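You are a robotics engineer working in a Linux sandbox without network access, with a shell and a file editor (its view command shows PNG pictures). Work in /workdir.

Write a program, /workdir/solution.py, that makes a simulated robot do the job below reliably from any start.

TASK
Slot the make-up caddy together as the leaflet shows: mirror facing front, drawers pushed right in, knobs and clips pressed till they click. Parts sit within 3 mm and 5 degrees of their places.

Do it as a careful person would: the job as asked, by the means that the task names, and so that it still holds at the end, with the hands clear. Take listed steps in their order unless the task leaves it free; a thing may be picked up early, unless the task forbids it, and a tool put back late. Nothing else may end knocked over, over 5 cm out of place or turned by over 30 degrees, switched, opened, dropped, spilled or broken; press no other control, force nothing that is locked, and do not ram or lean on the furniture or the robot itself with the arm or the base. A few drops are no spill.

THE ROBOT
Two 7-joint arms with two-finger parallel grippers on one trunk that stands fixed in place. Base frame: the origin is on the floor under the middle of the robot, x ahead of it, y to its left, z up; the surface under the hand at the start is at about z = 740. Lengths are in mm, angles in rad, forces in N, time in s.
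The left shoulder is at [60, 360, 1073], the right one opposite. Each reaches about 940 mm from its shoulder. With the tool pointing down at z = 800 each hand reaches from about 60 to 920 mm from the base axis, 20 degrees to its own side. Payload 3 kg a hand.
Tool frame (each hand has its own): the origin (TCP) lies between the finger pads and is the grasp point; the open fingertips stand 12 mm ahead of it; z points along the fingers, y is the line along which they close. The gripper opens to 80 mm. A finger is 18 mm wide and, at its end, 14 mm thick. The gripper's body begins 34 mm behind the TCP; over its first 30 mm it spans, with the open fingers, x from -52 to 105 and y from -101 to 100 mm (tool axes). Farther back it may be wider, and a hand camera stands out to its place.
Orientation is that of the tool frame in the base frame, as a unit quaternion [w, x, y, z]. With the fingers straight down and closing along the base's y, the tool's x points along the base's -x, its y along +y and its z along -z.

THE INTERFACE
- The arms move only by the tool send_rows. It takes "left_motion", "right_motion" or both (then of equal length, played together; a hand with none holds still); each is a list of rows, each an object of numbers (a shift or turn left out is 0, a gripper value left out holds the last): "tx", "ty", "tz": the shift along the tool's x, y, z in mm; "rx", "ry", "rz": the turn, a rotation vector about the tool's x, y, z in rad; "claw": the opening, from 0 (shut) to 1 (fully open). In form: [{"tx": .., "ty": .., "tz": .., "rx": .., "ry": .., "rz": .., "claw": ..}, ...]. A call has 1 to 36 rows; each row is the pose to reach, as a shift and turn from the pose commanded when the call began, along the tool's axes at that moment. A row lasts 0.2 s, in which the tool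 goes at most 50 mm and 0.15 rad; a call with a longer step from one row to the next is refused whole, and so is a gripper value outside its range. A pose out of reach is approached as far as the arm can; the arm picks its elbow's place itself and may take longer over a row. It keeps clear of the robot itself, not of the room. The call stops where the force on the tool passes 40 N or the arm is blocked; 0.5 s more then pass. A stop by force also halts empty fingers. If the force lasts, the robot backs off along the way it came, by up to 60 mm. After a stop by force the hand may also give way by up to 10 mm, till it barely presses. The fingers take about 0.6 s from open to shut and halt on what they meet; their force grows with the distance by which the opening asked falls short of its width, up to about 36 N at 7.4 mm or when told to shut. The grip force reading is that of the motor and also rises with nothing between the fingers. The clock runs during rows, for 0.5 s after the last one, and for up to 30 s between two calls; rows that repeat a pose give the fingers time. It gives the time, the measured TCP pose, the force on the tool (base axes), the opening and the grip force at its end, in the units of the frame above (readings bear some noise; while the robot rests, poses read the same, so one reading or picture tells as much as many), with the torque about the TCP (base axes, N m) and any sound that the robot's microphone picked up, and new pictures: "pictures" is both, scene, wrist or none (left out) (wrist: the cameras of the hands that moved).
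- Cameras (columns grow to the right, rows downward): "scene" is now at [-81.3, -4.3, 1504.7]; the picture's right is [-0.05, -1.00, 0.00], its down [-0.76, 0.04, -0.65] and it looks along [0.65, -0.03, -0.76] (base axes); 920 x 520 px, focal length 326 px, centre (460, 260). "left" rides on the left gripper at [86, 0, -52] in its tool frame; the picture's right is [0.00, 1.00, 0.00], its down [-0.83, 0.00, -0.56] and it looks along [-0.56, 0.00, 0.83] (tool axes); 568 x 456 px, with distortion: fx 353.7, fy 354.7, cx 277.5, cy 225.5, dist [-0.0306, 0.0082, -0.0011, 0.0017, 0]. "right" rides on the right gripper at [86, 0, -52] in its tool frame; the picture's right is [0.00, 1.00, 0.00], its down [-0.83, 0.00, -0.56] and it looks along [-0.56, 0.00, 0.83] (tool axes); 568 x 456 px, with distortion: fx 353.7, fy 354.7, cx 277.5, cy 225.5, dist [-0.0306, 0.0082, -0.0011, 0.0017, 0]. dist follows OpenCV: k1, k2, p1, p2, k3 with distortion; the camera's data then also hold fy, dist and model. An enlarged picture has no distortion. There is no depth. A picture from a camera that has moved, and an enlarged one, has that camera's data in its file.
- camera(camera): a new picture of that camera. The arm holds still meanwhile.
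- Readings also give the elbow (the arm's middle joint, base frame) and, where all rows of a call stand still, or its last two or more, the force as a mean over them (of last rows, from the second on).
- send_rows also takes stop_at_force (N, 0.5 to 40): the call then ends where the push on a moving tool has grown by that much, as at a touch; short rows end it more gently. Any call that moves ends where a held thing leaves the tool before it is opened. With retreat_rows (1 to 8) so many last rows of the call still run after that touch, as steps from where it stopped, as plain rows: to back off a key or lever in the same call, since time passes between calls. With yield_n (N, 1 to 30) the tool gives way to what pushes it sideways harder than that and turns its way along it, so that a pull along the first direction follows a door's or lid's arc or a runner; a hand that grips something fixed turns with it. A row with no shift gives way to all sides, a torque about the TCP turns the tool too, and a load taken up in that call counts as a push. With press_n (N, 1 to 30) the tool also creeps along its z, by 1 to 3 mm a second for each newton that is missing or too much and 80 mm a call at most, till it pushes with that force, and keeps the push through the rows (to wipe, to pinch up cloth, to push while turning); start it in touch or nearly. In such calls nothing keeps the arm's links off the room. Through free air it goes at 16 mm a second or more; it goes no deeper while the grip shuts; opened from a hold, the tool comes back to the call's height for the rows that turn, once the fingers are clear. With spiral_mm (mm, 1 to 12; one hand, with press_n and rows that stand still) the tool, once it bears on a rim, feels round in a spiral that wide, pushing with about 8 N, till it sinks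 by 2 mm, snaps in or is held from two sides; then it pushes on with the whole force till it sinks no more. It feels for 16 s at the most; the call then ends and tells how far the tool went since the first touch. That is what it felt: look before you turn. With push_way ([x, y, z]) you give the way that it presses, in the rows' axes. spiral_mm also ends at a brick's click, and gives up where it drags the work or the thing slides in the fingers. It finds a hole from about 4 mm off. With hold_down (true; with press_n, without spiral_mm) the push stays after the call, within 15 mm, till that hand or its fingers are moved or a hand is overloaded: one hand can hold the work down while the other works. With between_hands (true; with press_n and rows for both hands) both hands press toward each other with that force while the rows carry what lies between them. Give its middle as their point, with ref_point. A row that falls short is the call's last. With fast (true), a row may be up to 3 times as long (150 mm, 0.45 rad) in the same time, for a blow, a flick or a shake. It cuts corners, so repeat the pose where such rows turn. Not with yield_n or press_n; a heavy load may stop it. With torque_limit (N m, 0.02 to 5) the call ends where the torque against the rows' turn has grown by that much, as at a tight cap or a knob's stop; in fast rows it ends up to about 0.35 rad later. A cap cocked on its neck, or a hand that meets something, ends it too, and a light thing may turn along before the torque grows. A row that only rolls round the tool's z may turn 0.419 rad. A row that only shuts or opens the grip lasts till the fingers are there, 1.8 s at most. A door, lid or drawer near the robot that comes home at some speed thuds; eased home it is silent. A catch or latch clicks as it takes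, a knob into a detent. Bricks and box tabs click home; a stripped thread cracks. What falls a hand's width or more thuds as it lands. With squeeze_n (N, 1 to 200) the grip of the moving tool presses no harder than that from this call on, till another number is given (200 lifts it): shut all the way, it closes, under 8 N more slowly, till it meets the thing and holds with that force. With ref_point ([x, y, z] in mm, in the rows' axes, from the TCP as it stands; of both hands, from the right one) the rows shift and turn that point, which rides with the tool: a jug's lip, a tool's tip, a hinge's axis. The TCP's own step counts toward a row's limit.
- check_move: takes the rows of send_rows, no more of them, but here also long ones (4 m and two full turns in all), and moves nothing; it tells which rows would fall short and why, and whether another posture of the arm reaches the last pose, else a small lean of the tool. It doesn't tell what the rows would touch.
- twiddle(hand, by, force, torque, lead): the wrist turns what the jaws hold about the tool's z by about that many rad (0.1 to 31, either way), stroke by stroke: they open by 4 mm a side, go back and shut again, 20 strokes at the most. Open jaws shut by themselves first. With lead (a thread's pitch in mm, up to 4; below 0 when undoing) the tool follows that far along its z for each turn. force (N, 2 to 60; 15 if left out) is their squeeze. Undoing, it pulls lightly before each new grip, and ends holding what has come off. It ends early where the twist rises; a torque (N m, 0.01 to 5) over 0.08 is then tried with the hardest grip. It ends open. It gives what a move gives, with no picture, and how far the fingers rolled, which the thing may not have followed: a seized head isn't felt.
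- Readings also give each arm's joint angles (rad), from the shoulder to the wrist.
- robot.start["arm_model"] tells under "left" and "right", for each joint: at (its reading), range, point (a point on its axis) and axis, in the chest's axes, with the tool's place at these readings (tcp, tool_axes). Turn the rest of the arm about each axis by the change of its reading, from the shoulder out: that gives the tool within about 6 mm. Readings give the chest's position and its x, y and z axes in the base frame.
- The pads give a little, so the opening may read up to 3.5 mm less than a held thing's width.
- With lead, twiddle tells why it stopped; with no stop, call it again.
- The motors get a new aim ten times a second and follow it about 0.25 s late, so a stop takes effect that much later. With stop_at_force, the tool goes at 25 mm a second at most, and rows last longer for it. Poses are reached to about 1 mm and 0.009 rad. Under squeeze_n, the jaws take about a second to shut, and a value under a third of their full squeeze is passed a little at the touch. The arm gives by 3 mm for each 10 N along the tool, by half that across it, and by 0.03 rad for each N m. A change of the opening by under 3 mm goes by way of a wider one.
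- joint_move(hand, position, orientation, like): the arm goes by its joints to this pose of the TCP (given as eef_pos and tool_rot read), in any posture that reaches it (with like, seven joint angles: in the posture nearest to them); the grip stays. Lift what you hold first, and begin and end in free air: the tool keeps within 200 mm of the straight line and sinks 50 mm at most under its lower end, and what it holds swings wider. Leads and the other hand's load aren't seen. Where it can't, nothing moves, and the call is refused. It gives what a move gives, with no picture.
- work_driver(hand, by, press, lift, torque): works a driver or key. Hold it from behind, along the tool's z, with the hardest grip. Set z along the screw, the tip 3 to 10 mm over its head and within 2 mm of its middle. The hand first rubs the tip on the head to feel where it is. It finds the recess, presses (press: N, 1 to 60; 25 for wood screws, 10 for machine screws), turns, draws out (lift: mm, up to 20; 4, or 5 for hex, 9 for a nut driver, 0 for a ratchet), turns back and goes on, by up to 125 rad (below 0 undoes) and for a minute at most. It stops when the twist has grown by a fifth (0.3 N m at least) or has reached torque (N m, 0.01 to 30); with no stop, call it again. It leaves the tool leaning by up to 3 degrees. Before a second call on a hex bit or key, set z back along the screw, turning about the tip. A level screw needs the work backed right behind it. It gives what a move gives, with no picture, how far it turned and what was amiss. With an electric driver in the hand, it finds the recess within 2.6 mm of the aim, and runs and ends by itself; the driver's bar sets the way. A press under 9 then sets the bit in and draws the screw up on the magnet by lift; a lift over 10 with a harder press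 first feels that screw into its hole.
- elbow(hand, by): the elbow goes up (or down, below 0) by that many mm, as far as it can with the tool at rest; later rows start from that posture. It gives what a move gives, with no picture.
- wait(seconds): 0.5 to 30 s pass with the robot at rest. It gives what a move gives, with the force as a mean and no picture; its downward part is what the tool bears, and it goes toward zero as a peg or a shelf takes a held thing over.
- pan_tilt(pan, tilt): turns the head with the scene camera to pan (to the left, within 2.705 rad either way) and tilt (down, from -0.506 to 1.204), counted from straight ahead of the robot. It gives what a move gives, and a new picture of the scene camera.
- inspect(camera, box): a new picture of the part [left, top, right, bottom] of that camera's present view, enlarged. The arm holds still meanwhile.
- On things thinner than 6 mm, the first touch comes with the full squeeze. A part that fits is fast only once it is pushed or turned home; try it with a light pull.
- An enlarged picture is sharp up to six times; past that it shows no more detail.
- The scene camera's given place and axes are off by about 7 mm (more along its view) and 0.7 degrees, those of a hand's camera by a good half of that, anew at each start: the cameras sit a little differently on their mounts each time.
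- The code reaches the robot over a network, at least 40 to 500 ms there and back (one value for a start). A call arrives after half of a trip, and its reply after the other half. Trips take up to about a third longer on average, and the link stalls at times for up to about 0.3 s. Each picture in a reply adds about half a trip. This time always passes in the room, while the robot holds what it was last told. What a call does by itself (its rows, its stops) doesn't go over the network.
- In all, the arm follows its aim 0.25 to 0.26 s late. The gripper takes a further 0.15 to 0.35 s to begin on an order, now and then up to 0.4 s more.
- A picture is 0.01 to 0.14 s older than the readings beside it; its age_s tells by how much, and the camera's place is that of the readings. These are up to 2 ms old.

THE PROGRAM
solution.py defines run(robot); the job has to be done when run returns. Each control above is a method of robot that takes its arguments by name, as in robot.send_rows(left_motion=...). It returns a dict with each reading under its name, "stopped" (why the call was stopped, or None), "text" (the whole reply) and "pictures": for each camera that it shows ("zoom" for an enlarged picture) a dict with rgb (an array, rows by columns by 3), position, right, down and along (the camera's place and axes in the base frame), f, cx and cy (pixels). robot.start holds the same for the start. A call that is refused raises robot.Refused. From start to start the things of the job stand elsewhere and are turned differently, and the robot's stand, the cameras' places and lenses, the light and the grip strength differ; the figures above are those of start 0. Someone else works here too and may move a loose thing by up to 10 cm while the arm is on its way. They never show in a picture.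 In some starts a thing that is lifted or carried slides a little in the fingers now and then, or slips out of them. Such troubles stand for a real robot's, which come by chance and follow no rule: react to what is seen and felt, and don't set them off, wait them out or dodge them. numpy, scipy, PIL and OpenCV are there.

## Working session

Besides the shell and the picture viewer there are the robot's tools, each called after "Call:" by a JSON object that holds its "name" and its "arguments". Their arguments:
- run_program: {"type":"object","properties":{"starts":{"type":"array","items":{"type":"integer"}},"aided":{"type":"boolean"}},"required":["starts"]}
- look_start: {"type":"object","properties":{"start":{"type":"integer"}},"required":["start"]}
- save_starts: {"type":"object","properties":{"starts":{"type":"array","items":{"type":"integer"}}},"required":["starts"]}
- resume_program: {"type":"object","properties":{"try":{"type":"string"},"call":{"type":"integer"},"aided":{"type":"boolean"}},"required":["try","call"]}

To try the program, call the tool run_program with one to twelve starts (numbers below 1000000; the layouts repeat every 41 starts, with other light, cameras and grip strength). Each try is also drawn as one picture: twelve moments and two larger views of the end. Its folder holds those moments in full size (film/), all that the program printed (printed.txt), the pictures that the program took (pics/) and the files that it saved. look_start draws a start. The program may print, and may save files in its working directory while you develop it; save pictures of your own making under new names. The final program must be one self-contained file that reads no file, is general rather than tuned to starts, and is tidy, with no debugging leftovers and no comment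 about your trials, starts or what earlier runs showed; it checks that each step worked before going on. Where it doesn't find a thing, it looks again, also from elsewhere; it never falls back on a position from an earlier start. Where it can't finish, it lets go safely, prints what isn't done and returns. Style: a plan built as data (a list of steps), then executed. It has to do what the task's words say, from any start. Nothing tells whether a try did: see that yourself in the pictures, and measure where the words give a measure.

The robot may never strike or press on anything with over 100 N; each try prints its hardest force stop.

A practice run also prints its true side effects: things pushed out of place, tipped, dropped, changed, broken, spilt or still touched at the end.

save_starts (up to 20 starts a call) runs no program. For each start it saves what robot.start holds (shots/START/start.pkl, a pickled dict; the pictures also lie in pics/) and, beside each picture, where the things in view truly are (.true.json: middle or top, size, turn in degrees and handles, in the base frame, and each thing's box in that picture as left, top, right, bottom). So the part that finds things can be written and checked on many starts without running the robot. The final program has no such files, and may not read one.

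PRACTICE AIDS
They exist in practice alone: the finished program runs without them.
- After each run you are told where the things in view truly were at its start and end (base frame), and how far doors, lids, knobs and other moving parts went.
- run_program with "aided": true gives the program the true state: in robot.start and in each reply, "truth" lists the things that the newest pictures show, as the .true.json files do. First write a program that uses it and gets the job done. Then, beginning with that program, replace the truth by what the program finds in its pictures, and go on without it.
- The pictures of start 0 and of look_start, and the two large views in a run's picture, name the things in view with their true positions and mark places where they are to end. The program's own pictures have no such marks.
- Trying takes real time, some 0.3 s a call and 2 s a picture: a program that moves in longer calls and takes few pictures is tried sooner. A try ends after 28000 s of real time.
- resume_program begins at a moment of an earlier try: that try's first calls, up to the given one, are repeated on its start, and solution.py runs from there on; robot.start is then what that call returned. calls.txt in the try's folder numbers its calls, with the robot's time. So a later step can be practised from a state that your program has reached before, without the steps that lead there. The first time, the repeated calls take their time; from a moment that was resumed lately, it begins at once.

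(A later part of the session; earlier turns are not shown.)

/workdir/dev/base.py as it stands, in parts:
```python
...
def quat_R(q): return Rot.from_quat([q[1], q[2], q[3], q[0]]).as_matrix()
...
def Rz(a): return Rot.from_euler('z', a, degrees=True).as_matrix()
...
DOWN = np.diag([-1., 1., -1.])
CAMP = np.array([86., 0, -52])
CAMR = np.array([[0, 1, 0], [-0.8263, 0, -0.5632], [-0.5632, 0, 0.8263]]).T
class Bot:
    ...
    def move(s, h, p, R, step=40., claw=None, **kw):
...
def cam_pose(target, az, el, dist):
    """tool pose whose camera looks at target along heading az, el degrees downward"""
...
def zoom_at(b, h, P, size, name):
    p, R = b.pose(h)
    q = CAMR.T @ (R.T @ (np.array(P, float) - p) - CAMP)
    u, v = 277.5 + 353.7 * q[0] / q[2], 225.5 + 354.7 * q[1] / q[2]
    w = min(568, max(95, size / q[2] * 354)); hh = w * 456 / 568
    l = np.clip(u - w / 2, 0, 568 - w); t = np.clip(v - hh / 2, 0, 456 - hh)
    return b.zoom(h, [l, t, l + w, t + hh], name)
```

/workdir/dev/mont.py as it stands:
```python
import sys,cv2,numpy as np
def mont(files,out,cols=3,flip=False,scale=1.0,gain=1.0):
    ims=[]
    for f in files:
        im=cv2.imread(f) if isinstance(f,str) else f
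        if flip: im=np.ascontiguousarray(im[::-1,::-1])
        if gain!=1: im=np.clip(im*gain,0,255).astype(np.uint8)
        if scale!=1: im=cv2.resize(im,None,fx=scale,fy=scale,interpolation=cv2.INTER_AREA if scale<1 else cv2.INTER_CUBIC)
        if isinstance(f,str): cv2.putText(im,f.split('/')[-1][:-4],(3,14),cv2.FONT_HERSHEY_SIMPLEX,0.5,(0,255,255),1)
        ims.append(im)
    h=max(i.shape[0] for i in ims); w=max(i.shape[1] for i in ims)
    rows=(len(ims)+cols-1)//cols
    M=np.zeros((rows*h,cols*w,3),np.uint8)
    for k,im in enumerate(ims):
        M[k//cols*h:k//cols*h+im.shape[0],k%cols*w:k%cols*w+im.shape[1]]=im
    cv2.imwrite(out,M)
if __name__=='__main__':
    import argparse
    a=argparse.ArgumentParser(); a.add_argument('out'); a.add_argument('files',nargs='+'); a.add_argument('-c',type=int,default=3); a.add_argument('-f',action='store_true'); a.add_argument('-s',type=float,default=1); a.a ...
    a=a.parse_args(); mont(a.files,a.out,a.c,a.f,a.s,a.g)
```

Call:
{"name": "run_program", "arguments": {"starts": [0], "aided": true}}

```text
start 0: the program ran to its end; ended at 115 s after 84 calls; force stops 1, the hardest at 40 N; side effects: pressed on wallx- with the arm or base; picture: runs/006_start0/film.png
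truly, at the start (base frame, mm): caddy base middle [478.0, -66.0, 746.0], turned -143.0 degrees; sloping side wall middle [578.0, 238.0, 792.0], turned -90.0 degrees; left post wall middle [578.0, 151.0, 830.0], turned -90.0 degrees; sloping side wall middle [578.0, 196.0, 792.0], turned -90.0 degrees; right post wall middle [578.0, 115.0, 830.0], turned -90.0 degrees; pocket front middle [701.0, 240.0, 772.0], turned 90.0 degrees; pocket divider middle [746.0, 240.0, 782.0], turned 90.0 degrees; pocket front middle [701.0, 144.0, 772.0], turned -90.0 degrees; pocket divider middle [746.0, 144.0, 782.0], turned -90.0 degrees; arched mirror middle [790.0, 192.0, 783.0], turned -90.0 degrees; long back board middle [793.0, -75.0, 788.0], turned -90.0 degrees; drawer shelf middle [726.0, -290.0, 758.0], turned -90.0 degrees; window board middle [724.0, -427.0, 758.0], turned -90.0 degrees; small drawer middle [583.0, -301.0, 759.0], turned -99.0 degrees; small drawer middle [555.0, -442.0, 759.0], turned -67.0 degrees; brush cup middle [702.0, 384.0, 790.0], turned 4.0 degrees
truly, at the end (base frame, mm): caddy base middle [478.0, -66.0, 746.0], turned -143.0 degrees; sloping side wall middle [578.0, 238.0, 792.0], turned -90.0 degrees; left post wall middle [578.0, 151.0, 830.0], turned -90.0 degrees; sloping side wall middle [578.0, 196.0, 792.0], turned -90.0 degrees; right post wall middle [578.0, 115.0, 830.0], turned -90.0 degrees; pocket front middle [701.0, 240.0, 772.0], turned 90.0 degrees; pocket divider middle [746.0, 240.0, 782.0], turned 90.0 degrees; pocket front middle [701.0, 144.0, 772.0], turned -90.0 degrees; pocket divider middle [746.0, 144.0, 782.0], turned -90.0 degrees; arched mirror middle [790.0, 192.0, 783.0], turned -90.0 degrees; long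 back board middle [793.0, -75.0, 788.0], turned -90.0 degrees; drawer shelf middle [726.0, -290.0, 758.0], turned -90.0 degrees; window board middle [724.0, -427.0, 758.0], turned -90.0 degrees; small drawer middle [583.0, -301.0, 759.0], turned -99.0 degrees; small drawer middle [555.0, -442.0, 759.0], turned -67.0 degrees; brush cup middle [702.0, 384.0, 790.0], turned 4.0 degrees
right_wrist_force: [-0.2, 0.8, -0.2]
right_torque: [-0.03, 0.0, 0.0]
right_grip_width: 80.0
right_grasp_force: 0.1
right_joint angles: [-1.735, 0.283, 1.977, 2.417, -0.49, 0.756, 0.557]
right_elbow: [126.8, -427.0, 1386.6]
left joints allow a turn about the tool's z of: [4.538, -1.047]
chest position: [0.0, 0.1, 1072.8]
chest axes: [[1.0, 0.0, 0.0], [0.0, 1.0, -0.0002], [0.0, 0.0002, 1.0]]
head pan, tilt: [-0.052, 0.862]
hardest press of base, trunk or arm so far: 345 N
stops so far: 1
lb0 [379. -66. 973.] [378.3 -69.5 976. ] [0.457, 0.089, 0.48, 2.232, -0.056, 0.829, 0.967]
STOPPED clock: 73.2
left_eef_pos: [468.0, -69.3, 967.7]
left_tool_rot: [-0.187, 0.008, 0.982, -0.001]
left_wrist_force: [0.3, 0.0, 1.0]
left_torque: [0.0, -0.13, 0.03]
left_grip_width: 80.2
left_grasp_force: 0.0
left_joint angles: [0.36, 0.433, 0.429, 1.768, 0.087, 1.25, 0.723]
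left_elbow: [236.7, 257.9, 1327.1]
right_eef_pos: [547.8, -253.7, 1002.5]
right_tool_rot: [0.075, -0.009, 0.997, -0.019]
right_wrist_force: [-0.5, 0.8, -0.1]
right_torque: [-0.07, -0.04, 0.01]
right_grip_width: 80.0
right_grasp_force: 0.1
right_joint angles: [-1.733, 0.279, 1.972, 2.412, -0.485, 0.757, 0.56]
right_elbow: [128.4, -429.2, 1385.8]
left joints allow a turn about the tool's z of: [5.061, -1.396]
chest position: [-0.3, 0.3, 1072.8]
chest axes: [[1.0, 0.0, 0.0003], [0.0, 1.0, -0.0004], [-0.0003, 0.0004, 1.0]]
head pan, tilt: [-0.052, 0.862]
hardest press of base, trunk or arm so far: 345 N
stops so far: 2, the hardest at 40 N
stopped in row 4 (right hand): the force on the tool passed its limit at 40 N (the readings are from after the stop); the commanded pose is now the measured one
lb1 [501. -66. 963.] [469.  -69.5 967.1] [0.36, 0.435, 0.429, 1.766, 0.087, 1.251, 0.724]
lb2 [444.  -7. 954.] [444.2  -6.3 953.5] [0.26, 0.161, 0.515, 2.199, -0.129, 0.883, -0.185]
lb3 [ 419. -100.  954.] [ 418.8 -100.3  952.7] [0.511, 0.276, 0.396, 2.053, -0.044, 0.853, 1.449]
lb4 [489. -36. 962.] [489.2 -36.5 961.7] [0.267, 0.346, 0.579, 1.946, -0.469, 1.077, -0.827]
lb5 [388. -14. 915.] [388.2 -13.5 915.1] [0.326, 0.065, 0.515, 2.519, -0.243, 0.4, 0.532]
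pk0 [661. 192. 995.] [661.  193.5 996. ] [0.07, 0.298, 0.22, 1.881, -0.089, 0.956, 0.335]
wl0 [ 528.  180. 1037.] [ 526.5  180.4 1038.6] [0.084, -0.024, 0.265, 2.155, 0.061, 1.161, 0.326]
wl1 [528. 338. 984.] [527.2 337.8 984.5] [0.077, -0.15, -0.106, 2.52, 0.503, 0.717, -1.62]
cup [654. 384. 967.] [651.9 384.1 968.7] [0.037, 0.283, -0.08, 1.953, 0.019, 0.984, -0.056]
```

```bash
cd /workdir/runs/006_start0; grep -E "^(rb|sm|sh|dr|bb|lb|SHORT|STOPP|stopped|right_elbow|hardest|row)" printed.txt | cut -c1-200| head -60; python3 ../../dev/mont.py ../../pics/m1.png sm0_*.png sm1_[123].png sh0*.png  -f -g 1.2
```

```text
rb0 [379. -66. 973.] [377.  -67.2 974. ] [0.347, -0.22, 0.403, 2.574, 0.122, 0.775, 0.654]
rb1 [501. -66. 963.] [503.2 -66.5 964.4] [0.243, 0.344, 0.283, 1.873, 0.159, 1.386, 0.468]
rb2 [ 444. -125.  954.] [ 445.2 -125.5  954.8] [0.225, -0.084, 0.333, 2.478, -0.012, 0.813, -0.483]
rb3 [449. -16. 936.] [449.5 -15.7 936.2] [0.337, 0.115, 0.37, 2.321, 0.052, 0.703, 1.712]
rb4 [489. -96. 962.] [489.1 -95.8 962.4] [0.166, 0.059, 0.452, 2.295, -0.346, 0.89, -1.066]
rb5 [ 388. -118.  915.] [ 388.1 -118.7  915.2] [0.19, -0.201, 0.499, 2.813, 0.185, 0.325, -0.005]
sm0 [652. -80. 860.] [653.  -80.5 859.3] [0.138, 0.59, 0.326, 1.866, -0.368, 0.649, 0.688]
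sm1 [ 666. -121.  856.] [ 665.8 -120.3  856.4] [-0.229, 0.654, 0.609, 1.923, -0.433, 0.56, -0.438]
sh0 [ 738. -290.  934.] [ 738.3 -289.6  935.2] [-0.093, 0.911, 0.328, 1.019, -0.192, 1.667, 0.194]
sh1 [ 579. -350.  915.] [ 579.5 -349.   916.2] [-0.386, 0.103, 0.374, 2.557, -0.215, 0.133, 0.185]
dr0 [ 595. -301.  933.] [ 594.5 -300.5  934.1] [-0.286, 0.403, 0.424, 1.881, -0.11, 1.311, 0.188]
dr1 [ 470. -283.  891.] [ 469.9 -282.9  890.1] [-0.668, -0.075, 0.74, 2.81, -0.827, 0.049, 1.059]
SHORT [-0.75943802  2.4        -2.17699543] clock: 61.0
right_elbow: [286.4, -363.1, 1311.8]
bb [651. -75. 920.] [650.6 -73.8 918.5] [-0.279, 0.555, 0.775, 1.998, -1.161, 0.571, 1.302]
STOPPED clock: 67.0
right_elbow: [126.8, -427.0, 1386.6]
hardest press of base, trunk or arm so far: 345 N
stopped in row 8 (right hand): the arm was blocked (forearm on something outside); the commanded pose is now the measured one
SHORT [-1.11297589 -3.7         2.6343422 ] clock: 70.0
right_elbow: [126.8, -427.0, 1386.6]
hardest press of base, trunk or arm so far: 345 N
lb0 [379. -66. 973.] [378.3 -69.5 976. ] [0.457, 0.089, 0.48, 2.232, -0.056, 0.829, 0.967]
STOPPED clock: 73.2
right_elbow: [128.4, -429.2, 1385.8]
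hardest press of base, trunk or arm so far: 345 N
stopped in row 4 (right hand): the force on the tool passed its limit at 40 N (the readings are from after the stop); the commanded pose is now the measured one
lb1 [501. -66. 963.] [469.  -69.5 967.1] [0.36, 0.435, 0.429, 1.766, 0.087, 1.251, 0.724]
lb2 [444.  -7. 954.] [444.2  -6.3 953.5] [0.26, 0.161, 0.515, 2.199, -0.129, 0.883, -0.185]
lb3 [ 419. -100.  954.] [ 418.8 -100.3  952.7] [0.511, 0.276, 0.396, 2.053, -0.044, 0.853, 1.449]
lb4 [489. -36. 962.] [489.2 -36.5 961.7] [0.267, 0.346, 0.579, 1.946, -0.469, 1.077, -0.827]
lb5 [388. -14. 915.] [388.2 -13.5 915.1] [0.326, 0.065, 0.515, 2.519, -0.243, 0.4, 0.532]
```

View /workdir/pics/m1.png

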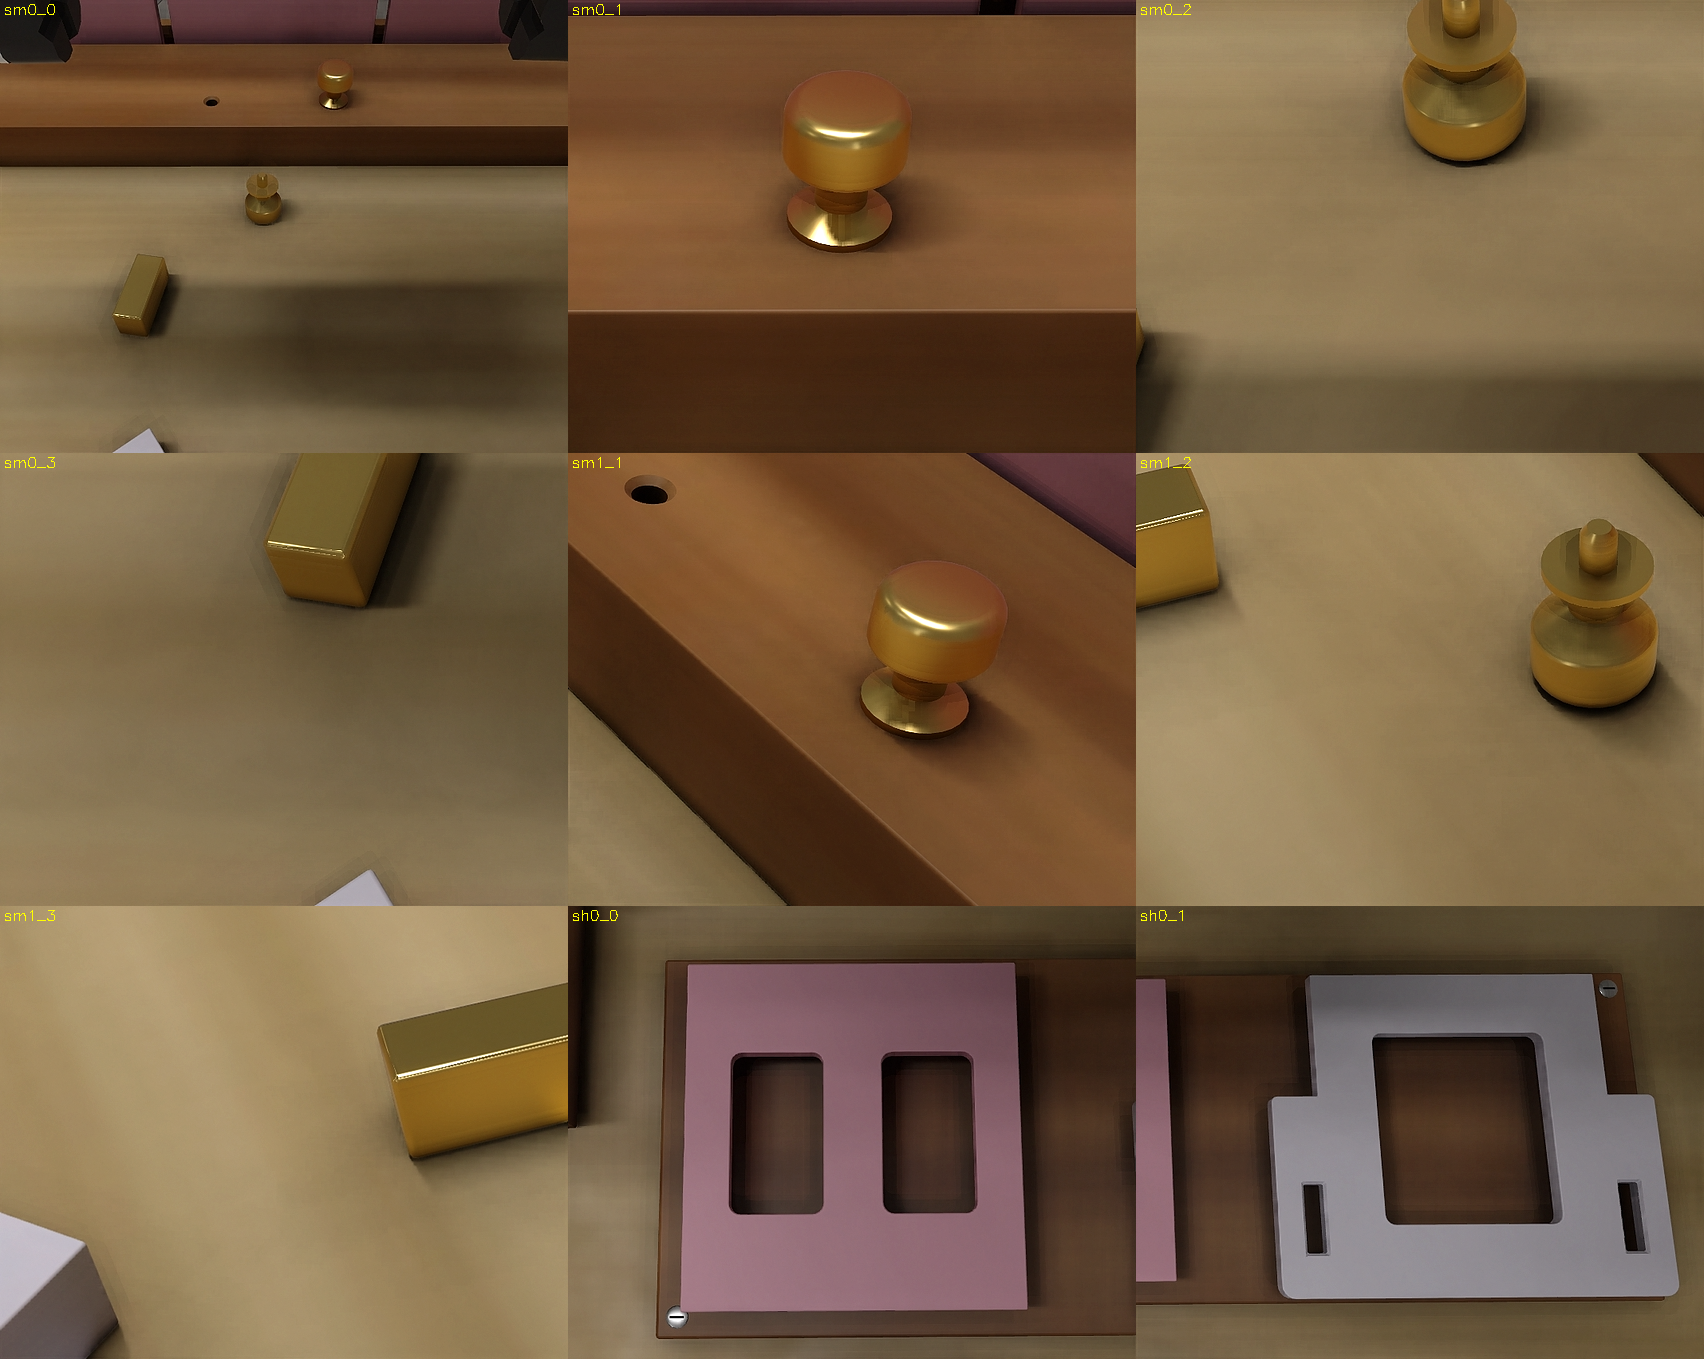

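View /workdir/runs/006_start0/film.png

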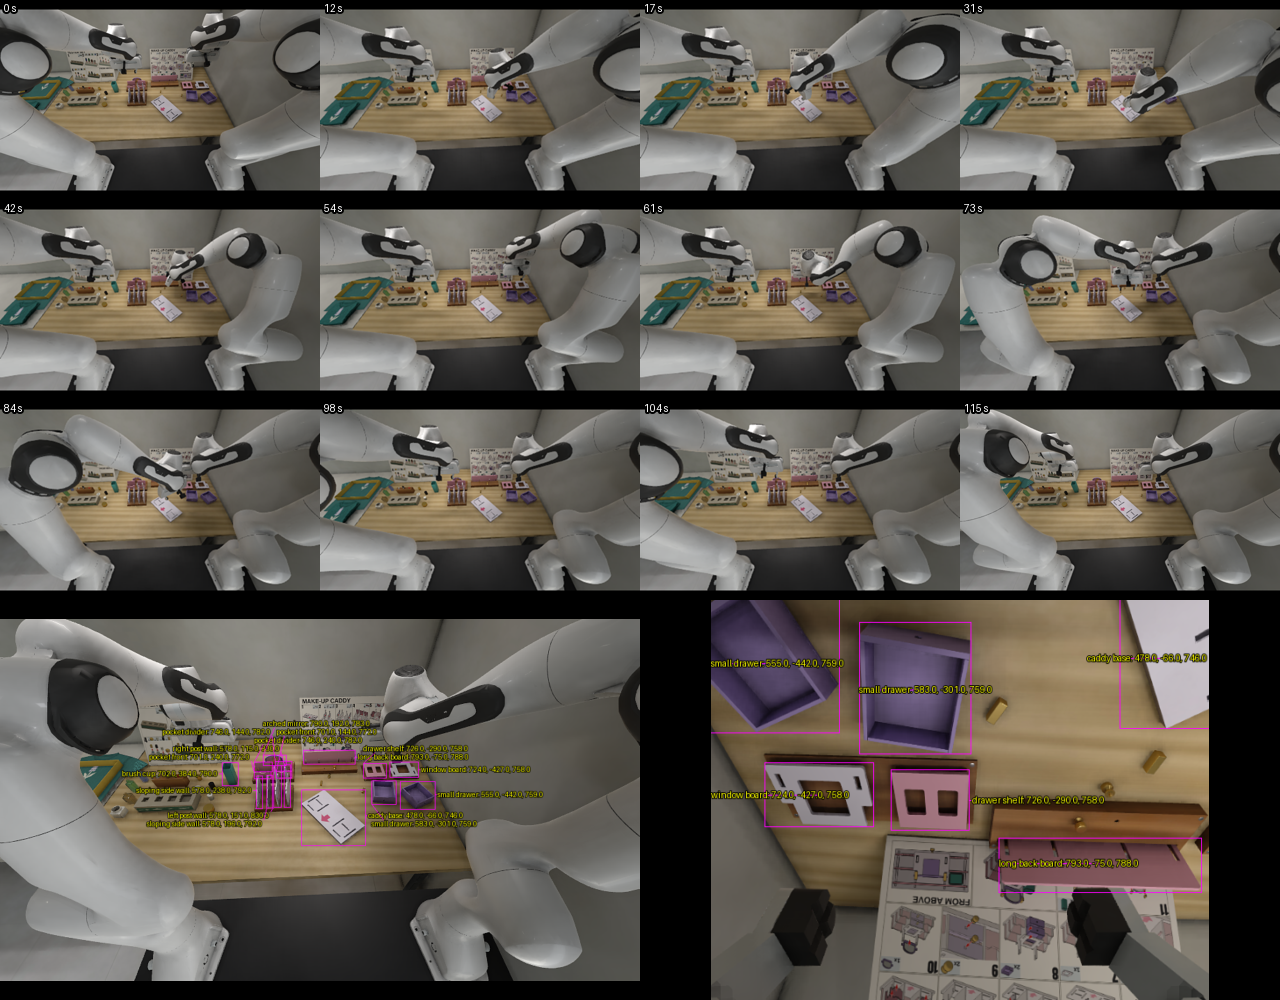

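```bash
cd /workdir/runs/006_start0; python3 ../../dev/mont.py ../../pics/m1.png rb1_0.png sh1_*.png dr0_0.png dr1_*.png bb_*.png  -f -g 1.2;  python3 ../../dev/mont.py ../../pics/m2.png pk0_0.png wl0_0.png wl1_0.png cup_0.png -c 2  -f -g 1.2; python3 - <<'EOF'
import pickle,glob,numpy as np,sys
sys.path.insert(0,'/workdir/dev')
from base import *
for f in sorted(glob.glob('[rl]b?_0.pkl')):
    d=pickle.load(open(f,'rb')); p=d['pic']; h='left' if f[0]=='l' else 'right'
    R=quat_R(d['state'][h+'_tool_rot']); t=np.array(d['state'][h+'_eef_pos'])
    C=np.stack([p['right'],p['down'],p['along']],1)
    print(f,np.round(R.T@(p['position']-t),2),np.round(np.degrees(Rot.from_matrix(CAMR.T@R.T@C).as_rotvec()),3),p['f'],p['cx'],p['cy'],p['age_s'],p.keys() if f=='lb0_0.pkl' else '')
EOF
```

```text
lb0_0.pkl [ 86.3   -0.52 -51.5 ] [-0.033 -0.068 -0.019] 562.7 278.3 230.1 0.044 dict_keys(['position', 'right', 'down', 'along', 'f', 'cx', 'cy', 'age_s', 'rgb'])
lb1_0.pkl [ 86.34  -0.75 -51.69] [-0.019 -0.09   0.002] 512.4 278.2 221.5 0.043 
lb2_0.pkl [ 85.55  -0.36 -51.52] [-0.055 -0.024  0.033] 505.5 287.9 224.4 0.025 
lb3_0.pkl [ 86.29  -0.7  -51.32] [ 0.042 -0.024 -0.099] 505.3 287.9 225.9 0.042 
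lb4_0.pkl [ 85.7    0.75 -51.77] [0.035 0.049 0.056] 505.5 286.4 226.0 0.029 
lb5_0.pkl [ 85.91  -0.85 -51.34] [ 0.048 -0.012  0.005] 471.5 287.7 227.3 0.042 
rb0_0.pkl [ 86.1  -0.1 -52.7] [-0.    -0.072 -0.021] 560.5 284.1 226.0 0.05 
rb1_0.pkl [ 8.685e+01 -4.000e-02 -5.272e+01] [-0.057 -0.072 -0.012] 507.2 284.9 229.7 0.042 
rb2_0.pkl [ 86.56  -0.3  -52.82] [ 0.182 -0.105  0.035] 507.2 284.1 226.6 0.024 
rb3_0.pkl [ 86.19   0.37 -53.03] [-0.049  0.069 -0.019] 471.5 285.7 225.9 0.04 
rb4_0.pkl [ 8.692e+01 -6.000e-02 -5.269e+01] [ 0.188 -0.093  0.05 ] 505.5 284.9 227.3 0.046 
rb5_0.pkl [ 8.592e+01 -8.000e-02 -5.261e+01] [ 0.146 -0.113 -0.085] 471.6 282.9 227.3 0.043 
```

View /workdir/pics/m1.png

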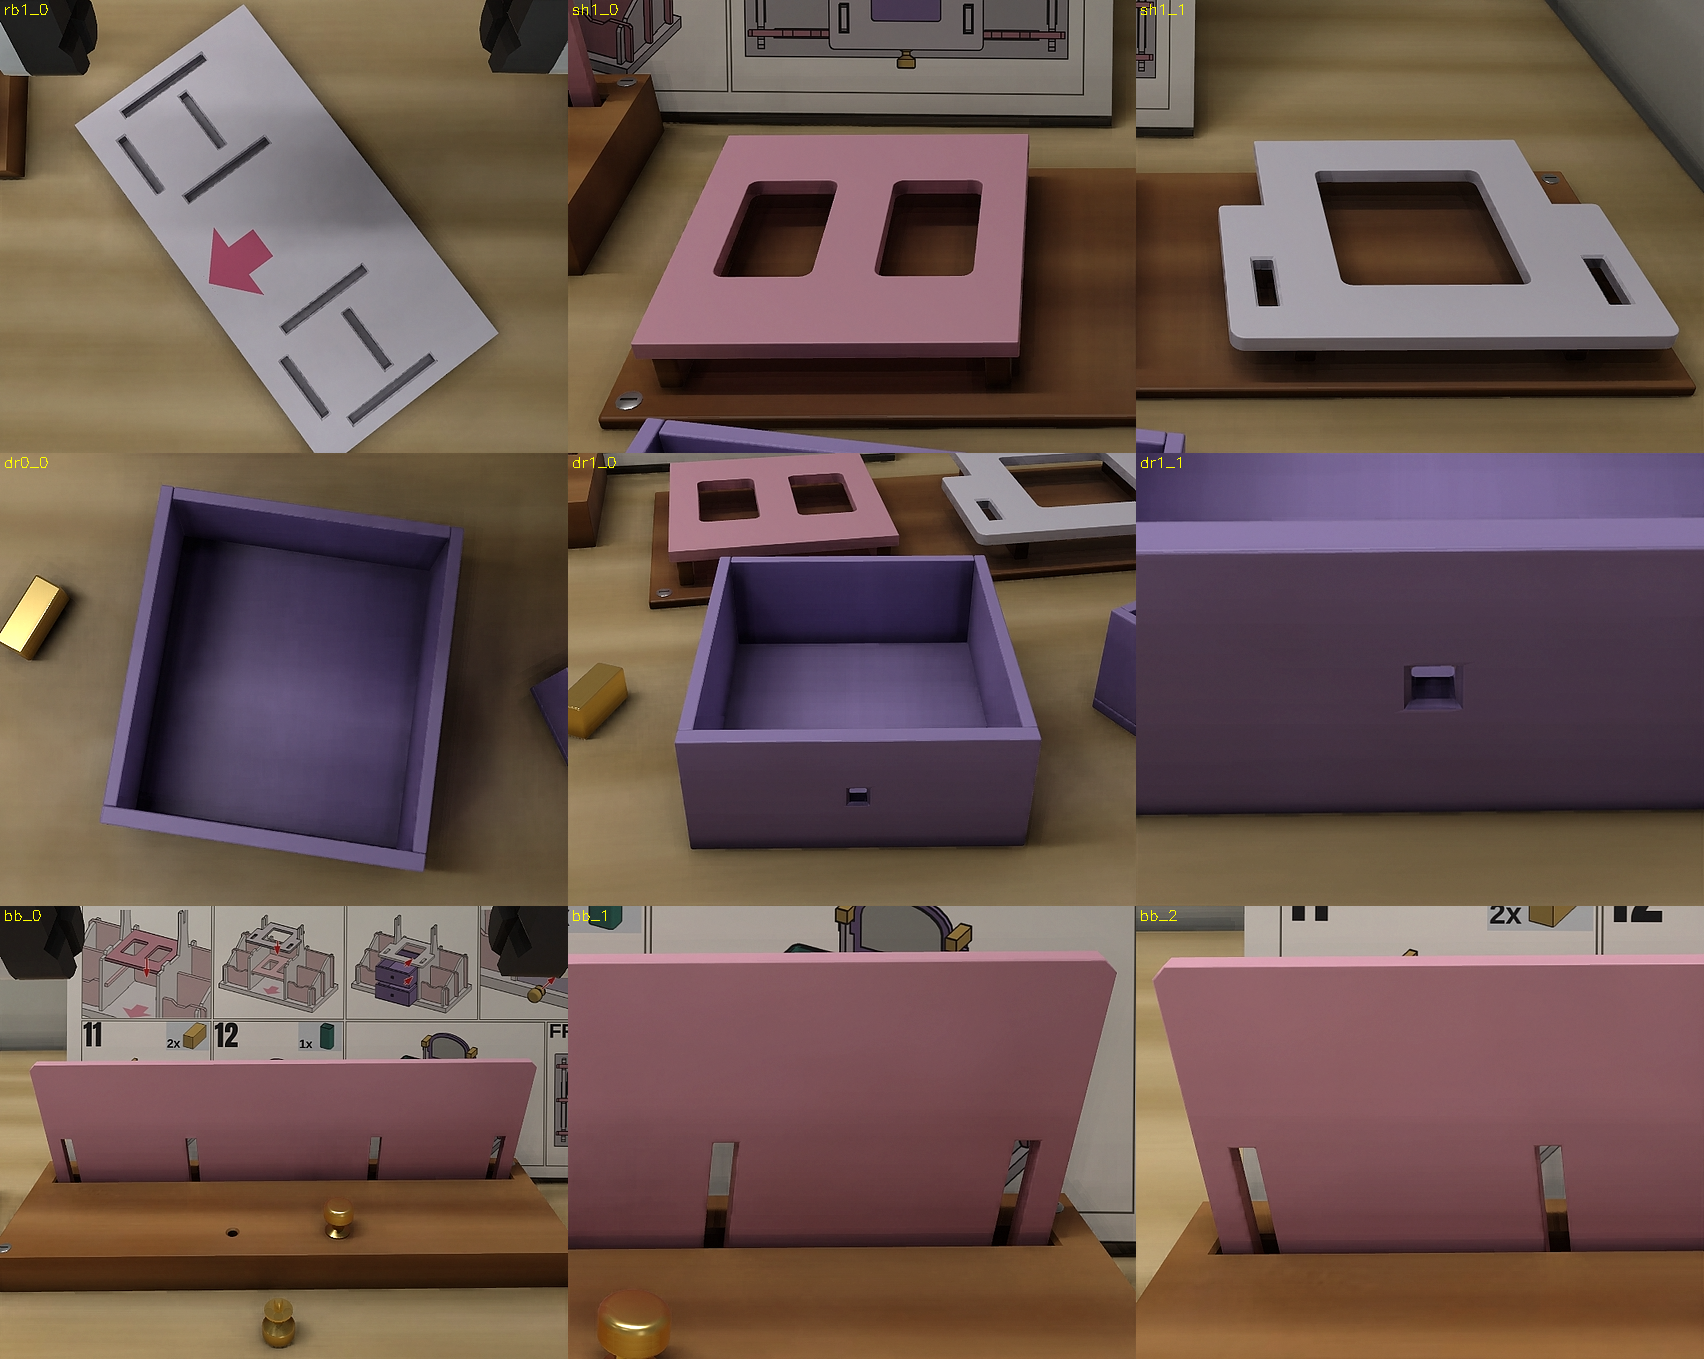

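View /workdir/pics/m2.png

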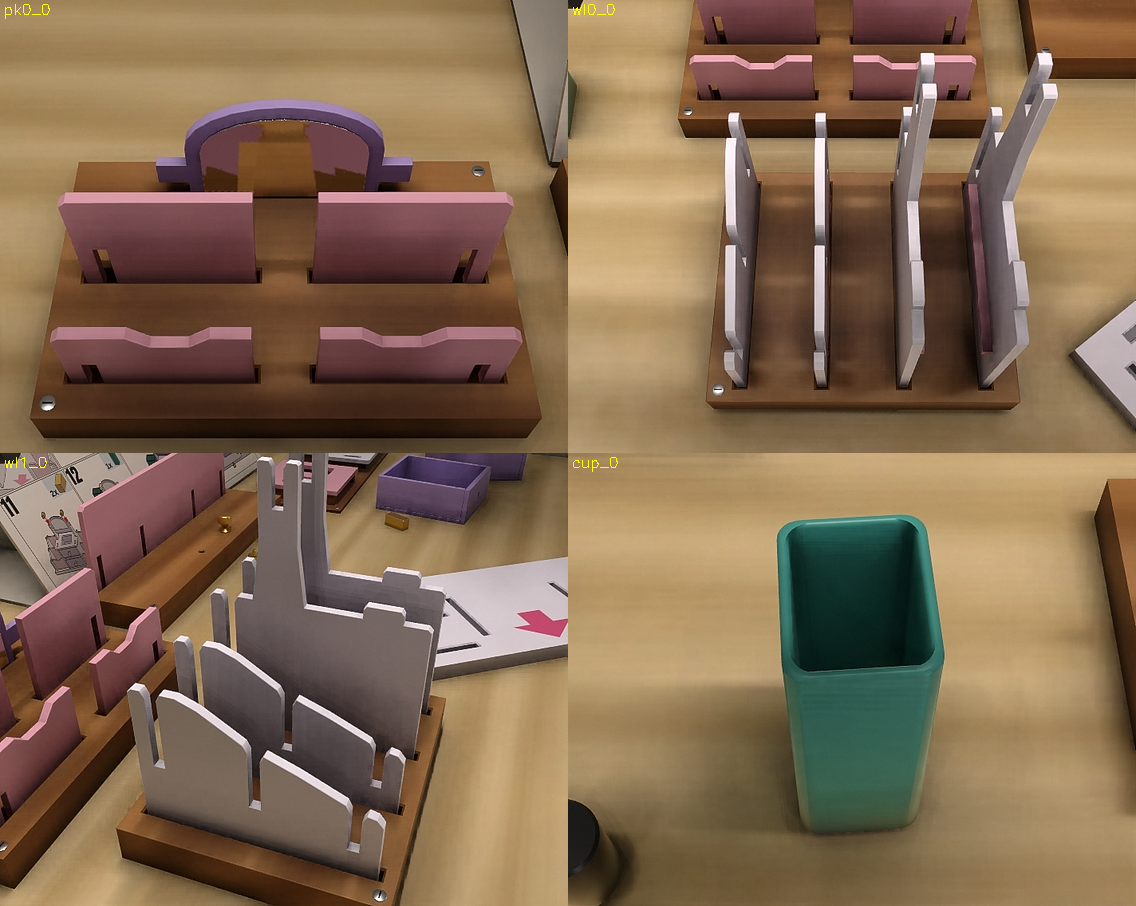

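```bash
cd /workdir; cat > dev/meas.py <<'EOF'
import sys,pickle,numpy as np,cv2
sys.path.insert(0,'/workdir/dev')
from base import *
from mont import mont
def load(f): return pickle.load(open(f,'rb'))
def camRT(p,corr=None):
    C=np.stack([p['right'],p['down'],p['along']],1); U,_,V=np.linalg.svd(C); C=U@V; t=np.array(p['position'],float)
    if corr is not None:
        t=t+C@corr[:3]; C=C@Rot.from_rotvec(corr[3:6]).as_matrix()
    return C,t
def proj(p,P,corr=None):
    C,t=camRT(p,corr); q=(P-t)@C
    f=p['f']*(1+(corr[6] if corr is not None and len(corr)>6 else 0))
    return np.stack([q[...,0]/q[...,2]*f+p['cx'],q[...,1]/q[...,2]*f+p['cy']],-1)
def rect(p,O,U,V,ur,vr,s=5,corr=None,grid=10,gain=1.0):
    u=np.arange(ur[0],ur[1],1/s); v=np.arange(vr[1],vr[0],-1/s)
    P=np.array(O)+u[None,:,None]*np.array(U)+v[:,None,None]*np.array(V)
    x=proj(p,P,corr).astype('f')
    im=cv2.remap(np.ascontiguousarray(p['rgb'][...,::-1]),x[...,0],x[...,1],cv2.INTER_CUBIC)
    im=np.clip(im*gain,0,255).astype(np.uint8)
    if grid:
        ov=im.copy()
        for a in np.arange(np.ceil(ur[0]/grid)*grid,ur[1],grid):
            c=int(round((a-ur[0])*s)); cv2.line(ov,(c,0),(c,im.shape[0]),(255,255,0),1)
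        for a in np.arange(np.ceil(vr[0]/grid)*grid,vr[1],grid):
            c=int(round((vr[1]-a)*s)); cv2.line(ov,(0,c),(im.shape[1],c),(255,255,0),1)
        im=cv2.addWeighted(im,0.7,ov,0.3,0)
        for a in np.arange(np.ceil(ur[0]/grid)*grid,ur[1],grid):
            cv2.putText(im,f'{a:g}',(int((a-ur[0])*s)+1,10),0,0.35,(0,255,255),1)
        for a in np.arange(np.ceil(vr[0]/grid)*grid,vr[1],grid):
            cv2.putText(im,f'{a:g}',(0,int((vr[1]-a)*s)-1),0,0.35,(0,255,255),1)
    return im
EOF
python3 - <<'EOF'
import sys; sys.path.insert(0,'/workdir/dev')
from meas import *
p=load('/workdir/runs/006_start0/rb1_0.pkl')['pic']
R=Rz(-143)
im=rect(p,[478,-66,752],R[:,0],R[:,1],(-135,135),(-72,72),6)
cv2.imwrite('/workdir/pics/m1.png',im)
EOF
```

```text
(no output)
```

View /workdir/pics/m1.png

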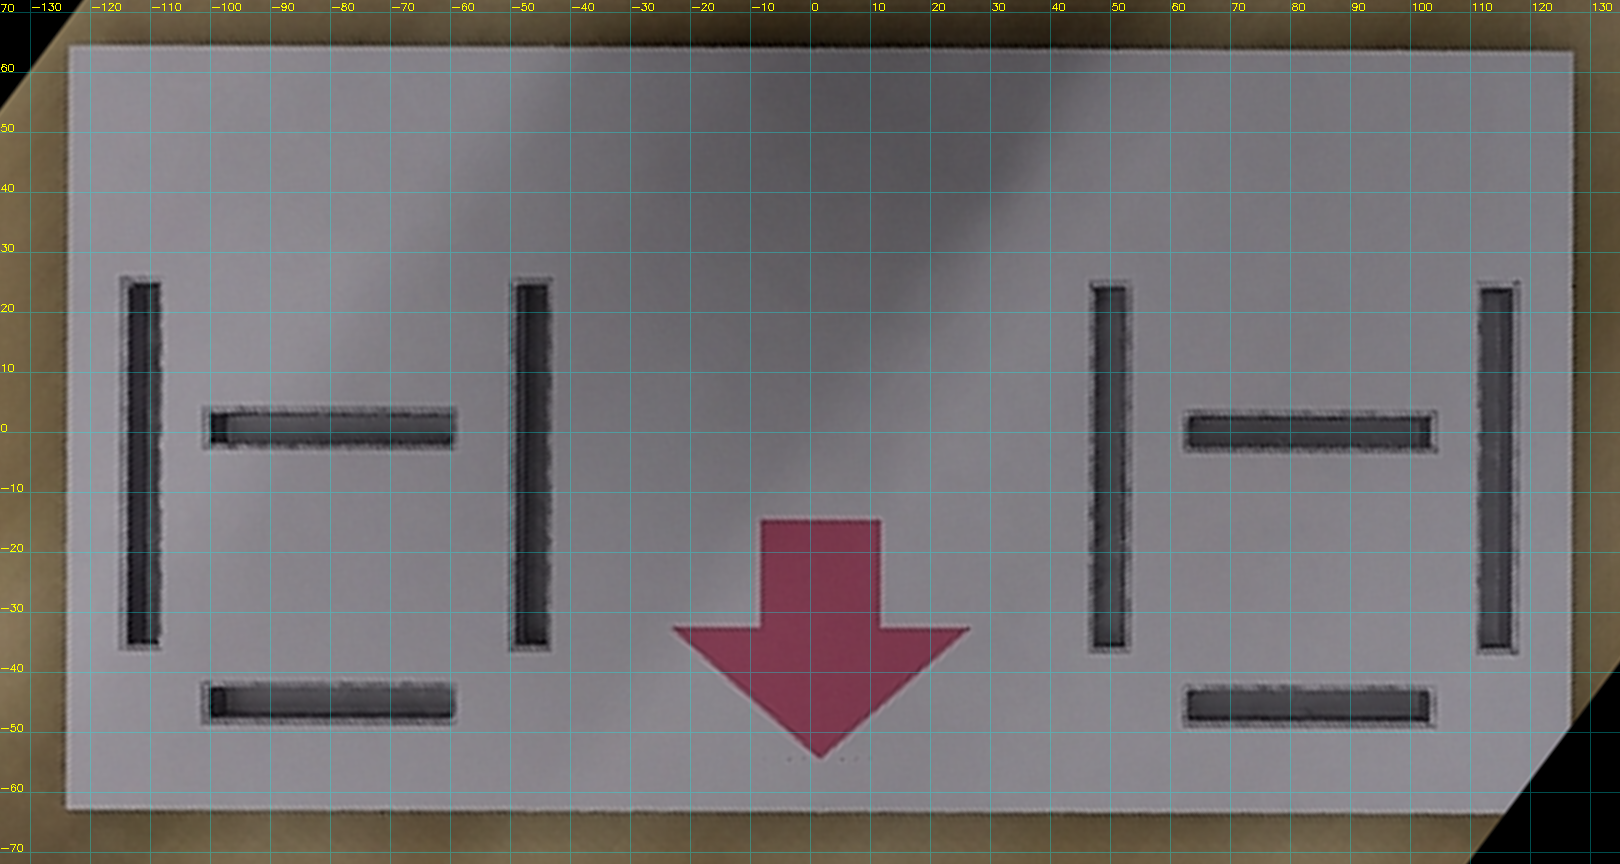

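```bash
cd /workdir; cat >> dev/meas.py <<'EOF'
from scipy.optimize import least_squares
from scipy import ndimage as ndi
def samples(segs,step=3.,trim=1.5):
    P=[];D=[];I=[]
    for k,(a,b) in enumerate(segs):
        a=np.array(a,float);b=np.array(b,float);L=np.linalg.norm(b-a)
        if L<2*trim+0.1: continue
        n=max(1,int((L-2*trim)/step)); t=trim+(np.arange(n)+.5)*(L-2*trim)/n
        d=(b-a)/L; P.append(a+t[:,None]*d); D.append(np.tile(d,(n,1))); I+= [k]*n
    return np.vstack(P),np.vstack(D),np.array(I)
def edges(p,x,n,rng):
    im=cv2.GaussianBlur(p['rgb'].astype('f'),(0,0),0.8)
    s=np.arange(-rng-1,rng+1.01,0.5); t=np.stack([-n[:,1],n[:,0]],1)
    prof=0
    for k in (-2,-1,0,1,2):
        q=(x+k*t)[:,None]+s[None,:,None]*n[:,None]
        prof=prof+cv2.remap(im,q[...,0].astype('f'),q[...,1].astype('f'),cv2.INTER_CUBIC,borderMode=cv2.BORDER_REPLICATE)/5
    g=np.linalg.norm(prof[:,2:]-prof[:,:-2],axis=2); s=s[1:-1]
    j=g[:,1:-1].argmax(1)+1; r=np.arange(len(x))
    a,b,c=g[r,j-1],g[r,j],g[r,j+1]
    off=s[j]+0.5*np.clip(0.5*(a-c)/np.minimum(a-2*b+c,-1e-6),-1,1)
    h,w=im.shape[:2]
    ok=(b>4)&(x[:,0]>4)&(x[:,1]>4)&(x[:,0]<w-5)&(x[:,1]<h-5)
    return off,b*ok
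def loop(pts,z=0): return [((*pts[i],z),(*pts[(i+1)%len(pts)],z)) for i in range(len(pts))]
def box(x0,x1,y0,y1): return [(x0,y0),(x1,y0),(x1,y1),(x0,y1)]
EOF
cat > dev/cal1.py <<'EOF'
from meas import *
import glob
segs=loop(box(-126,126,-64,64))+loop([(-10,-15),(10,-15),(10,-33),(25,-33),(0,-55),(-25,-33),(-10,-33)])
P,D,I=samples(segs)
for side,h in (('r','right'),('l','left')):
    ds=[load(f) for f in sorted(glob.glob(f'/workdir/runs/006_start0/{side}b?_0.pkl'))]
    pics=[d['pic'] for d in ds]
    obs=[]
    for p in pics:
        c=np.zeros(6)
        for rng in (12,6,3,2):
            W=P@Rz(-143).T+[478,-66,752]; x=proj(p,W,c); t=proj(p,W+D@Rz(-143).T*.1,c)-x; t/=np.linalg.norm(t,axis=1)[:,None]; n=np.stack([-t[:,1],t[:,0]],1)
            off,g=edges(p,x,n,rng); ok=g>0; tg=x+off[:,None]*n
            r=least_squares(lambda c:np.r_[((proj(p,W,c)-tg)*n).sum(1)[ok]],c,loss='cauchy',f_scale=rng/6,x_scale=[1,1,1,.003,.003,.003]); c=r.x
        print(np.round(c[:3],2),np.round(np.degrees(c[3:]),3),np.median(abs(r.fun)))
        obs.append((tg,n,ok))
    for mode in ('cam','eef'):
      if mode=='eef':
        pics=[]
        for d in ds:
            p=dict(d['pic']); C,_=camRT(p); R=C@CAMR.T; p['position']=np.array(d['state'][h+'_eef_pos'])+R@CAMP; pics.append(p)
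      for nf in (0,1):
        def res(v,sep=False):
            c=np.r_[v[:6],v[10]*nf]; W=P@Rz(-143+v[9]).T+[478,-66,752]+v[6:9]
            out=[((proj(p,W,c)-tg)*n).sum(1)[ok] for p,(tg,n,ok) in zip(pics,obs)]
            return out if sep else np.concatenate(out)
        r=least_squares(res,np.zeros(11),loss='cauchy',f_scale=.5,x_scale=[1,1,1,.003,.003,.003,1,1,1,.2,.003])
        v=r.x; print(h,mode,'he',np.round(v[:3],2),np.round(np.degrees(v[3:6]),3),'base',np.round(v[6:10],2),'f',round(v[10]*nf,4),[round(float(np.median(abs(o))),2) for o in res(v,True)])
EOF
cd dev; python3 cal1.py
```

```text
[ 0.85  0.53 -1.29] [ 0.03   0.079 -0.148] 0.03679954963051321
[ 1.81  2.06 -1.47] [ 0.175 -0.081 -0.202] 0.06803937120131426
[-0.33  1.68 -1.22] [ 0.042  0.317 -0.023] 0.06620384495359982
[ 0.98  0.5  -1.31] [ 0.064 -0.004 -0.163] 0.042049661788518024
[ 0.74  0.7  -1.35] [-0.135  0.038 -0.159] 0.04826493308886335
[ 0.6   1.25 -1.87] [ 0.092  0.164 -0.086] 0.03843159007547704
right cam he [ 0.94  1.76 -2.42] [ 0.079 -0.023  0.025] base [ 0.24 -0.57  1.1  -0.2 ] f 0.0 [0.12, 0.09, 0.31, 0.23, 0.21, 0.17]
right cam he [ 0.99  1.78 -2.06] [ 0.079 -0.032  0.035] base [ 0.25 -0.56  1.15 -0.22] f -0.0014 [0.13, 0.09, 0.3, 0.22, 0.2, 0.18]
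right eef he [ 2.06  1.35 -2.43] [ 0.123 -0.194  0.279] base [-0.23 -0.22  0.01 -0.49] f 0.0 [0.13, 0.11, 0.25, 0.09, 0.15, 0.06]
right eef he [ 2.08  1.4  -2.01] [ 0.129 -0.199  0.289] base [-0.23 -0.21  0.07 -0.5 ] f -0.0017 [0.14, 0.11, 0.23, 0.09, 0.16, 0.07]
[ 1.9  -0.32  5.14] [-0.273  0.165 -0.33 ] 0.03687518121743838
[ 2.89 -0.21  4.92] [-0.192 -0.013 -0.376] 0.05822358300495597
[ 2.09 -1.03  4.48] [-0.218  0.092 -0.334] 0.04030198514877812
[1.24 0.28 4.77] [-0.176  0.239 -0.275] 0.043837032635741256
[ 0.98 -1.32  4.44] [-0.237  0.058 -0.386] 0.052563980923532566
[ 1.41 -0.11  4.91] [-0.157  0.284 -0.231] 0.035773899813819426
left cam he [ 2.12 -0.6   5.73] [-0.21  -0.082  0.118] base [-0.12 -1.12 -0.85 -0.51] f 0.0 [0.07, 0.08, 0.09, 0.23, 0.1, 0.12]
left cam he [ 2.14 -0.47  6.52] [-0.19  -0.086  0.117] base [-0.12 -1.11 -0.77 -0.51] f -0.003 [0.06, 0.09, 0.09, 0.2, 0.1, 0.09]
left eef he [ 1.48 -1.13  5.53] [-0.216  0.072 -0.14 ] base [-0.24 -0.11 -0.51 -0.21] f 0.0 [0.17, 0.14, 0.08, 0.05, 0.08, 0.21]
left eef he [ 1.51 -0.98  6.25] [-0.192  0.065 -0.126] base [-0.25 -0.1  -0.43 -0.23] f -0.0029 [0.15, 0.12, 0.08, 0.07, 0.08, 0.2]
```

```bash
cd /workdir; cat > dev/ex4.py <<'EOF'
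def run(robot):
    b = Bot(robot)
    T = {t['name']: t for t in robot.start['truth']['things']} if isinstance(robot.start['truth'], dict) else {t['name']: t for t in robot.start['truth']}
    bx, by, _ = T['long back board']['centre']
    b.move('left', [450, 400, 1050], DOWN)
    P = [bx - 140, by - 10, 745]
    p, R = cam_pose(P, 0, 60, 300)
    b.move('right', p, R); b.last = robot.wait(seconds=0.5)
    pic = zoom_at(b, 'right', P, 380, 'all')
    for k, dy in enumerate((95, 0, -95)):
        zoom_at(b, 'right', [P[0], P[1] + dy, P[2]], 135, f'z{k}')
EOF
cat dev/base.py dev/ex4.py > solution.py
```

```text
(no output)
```

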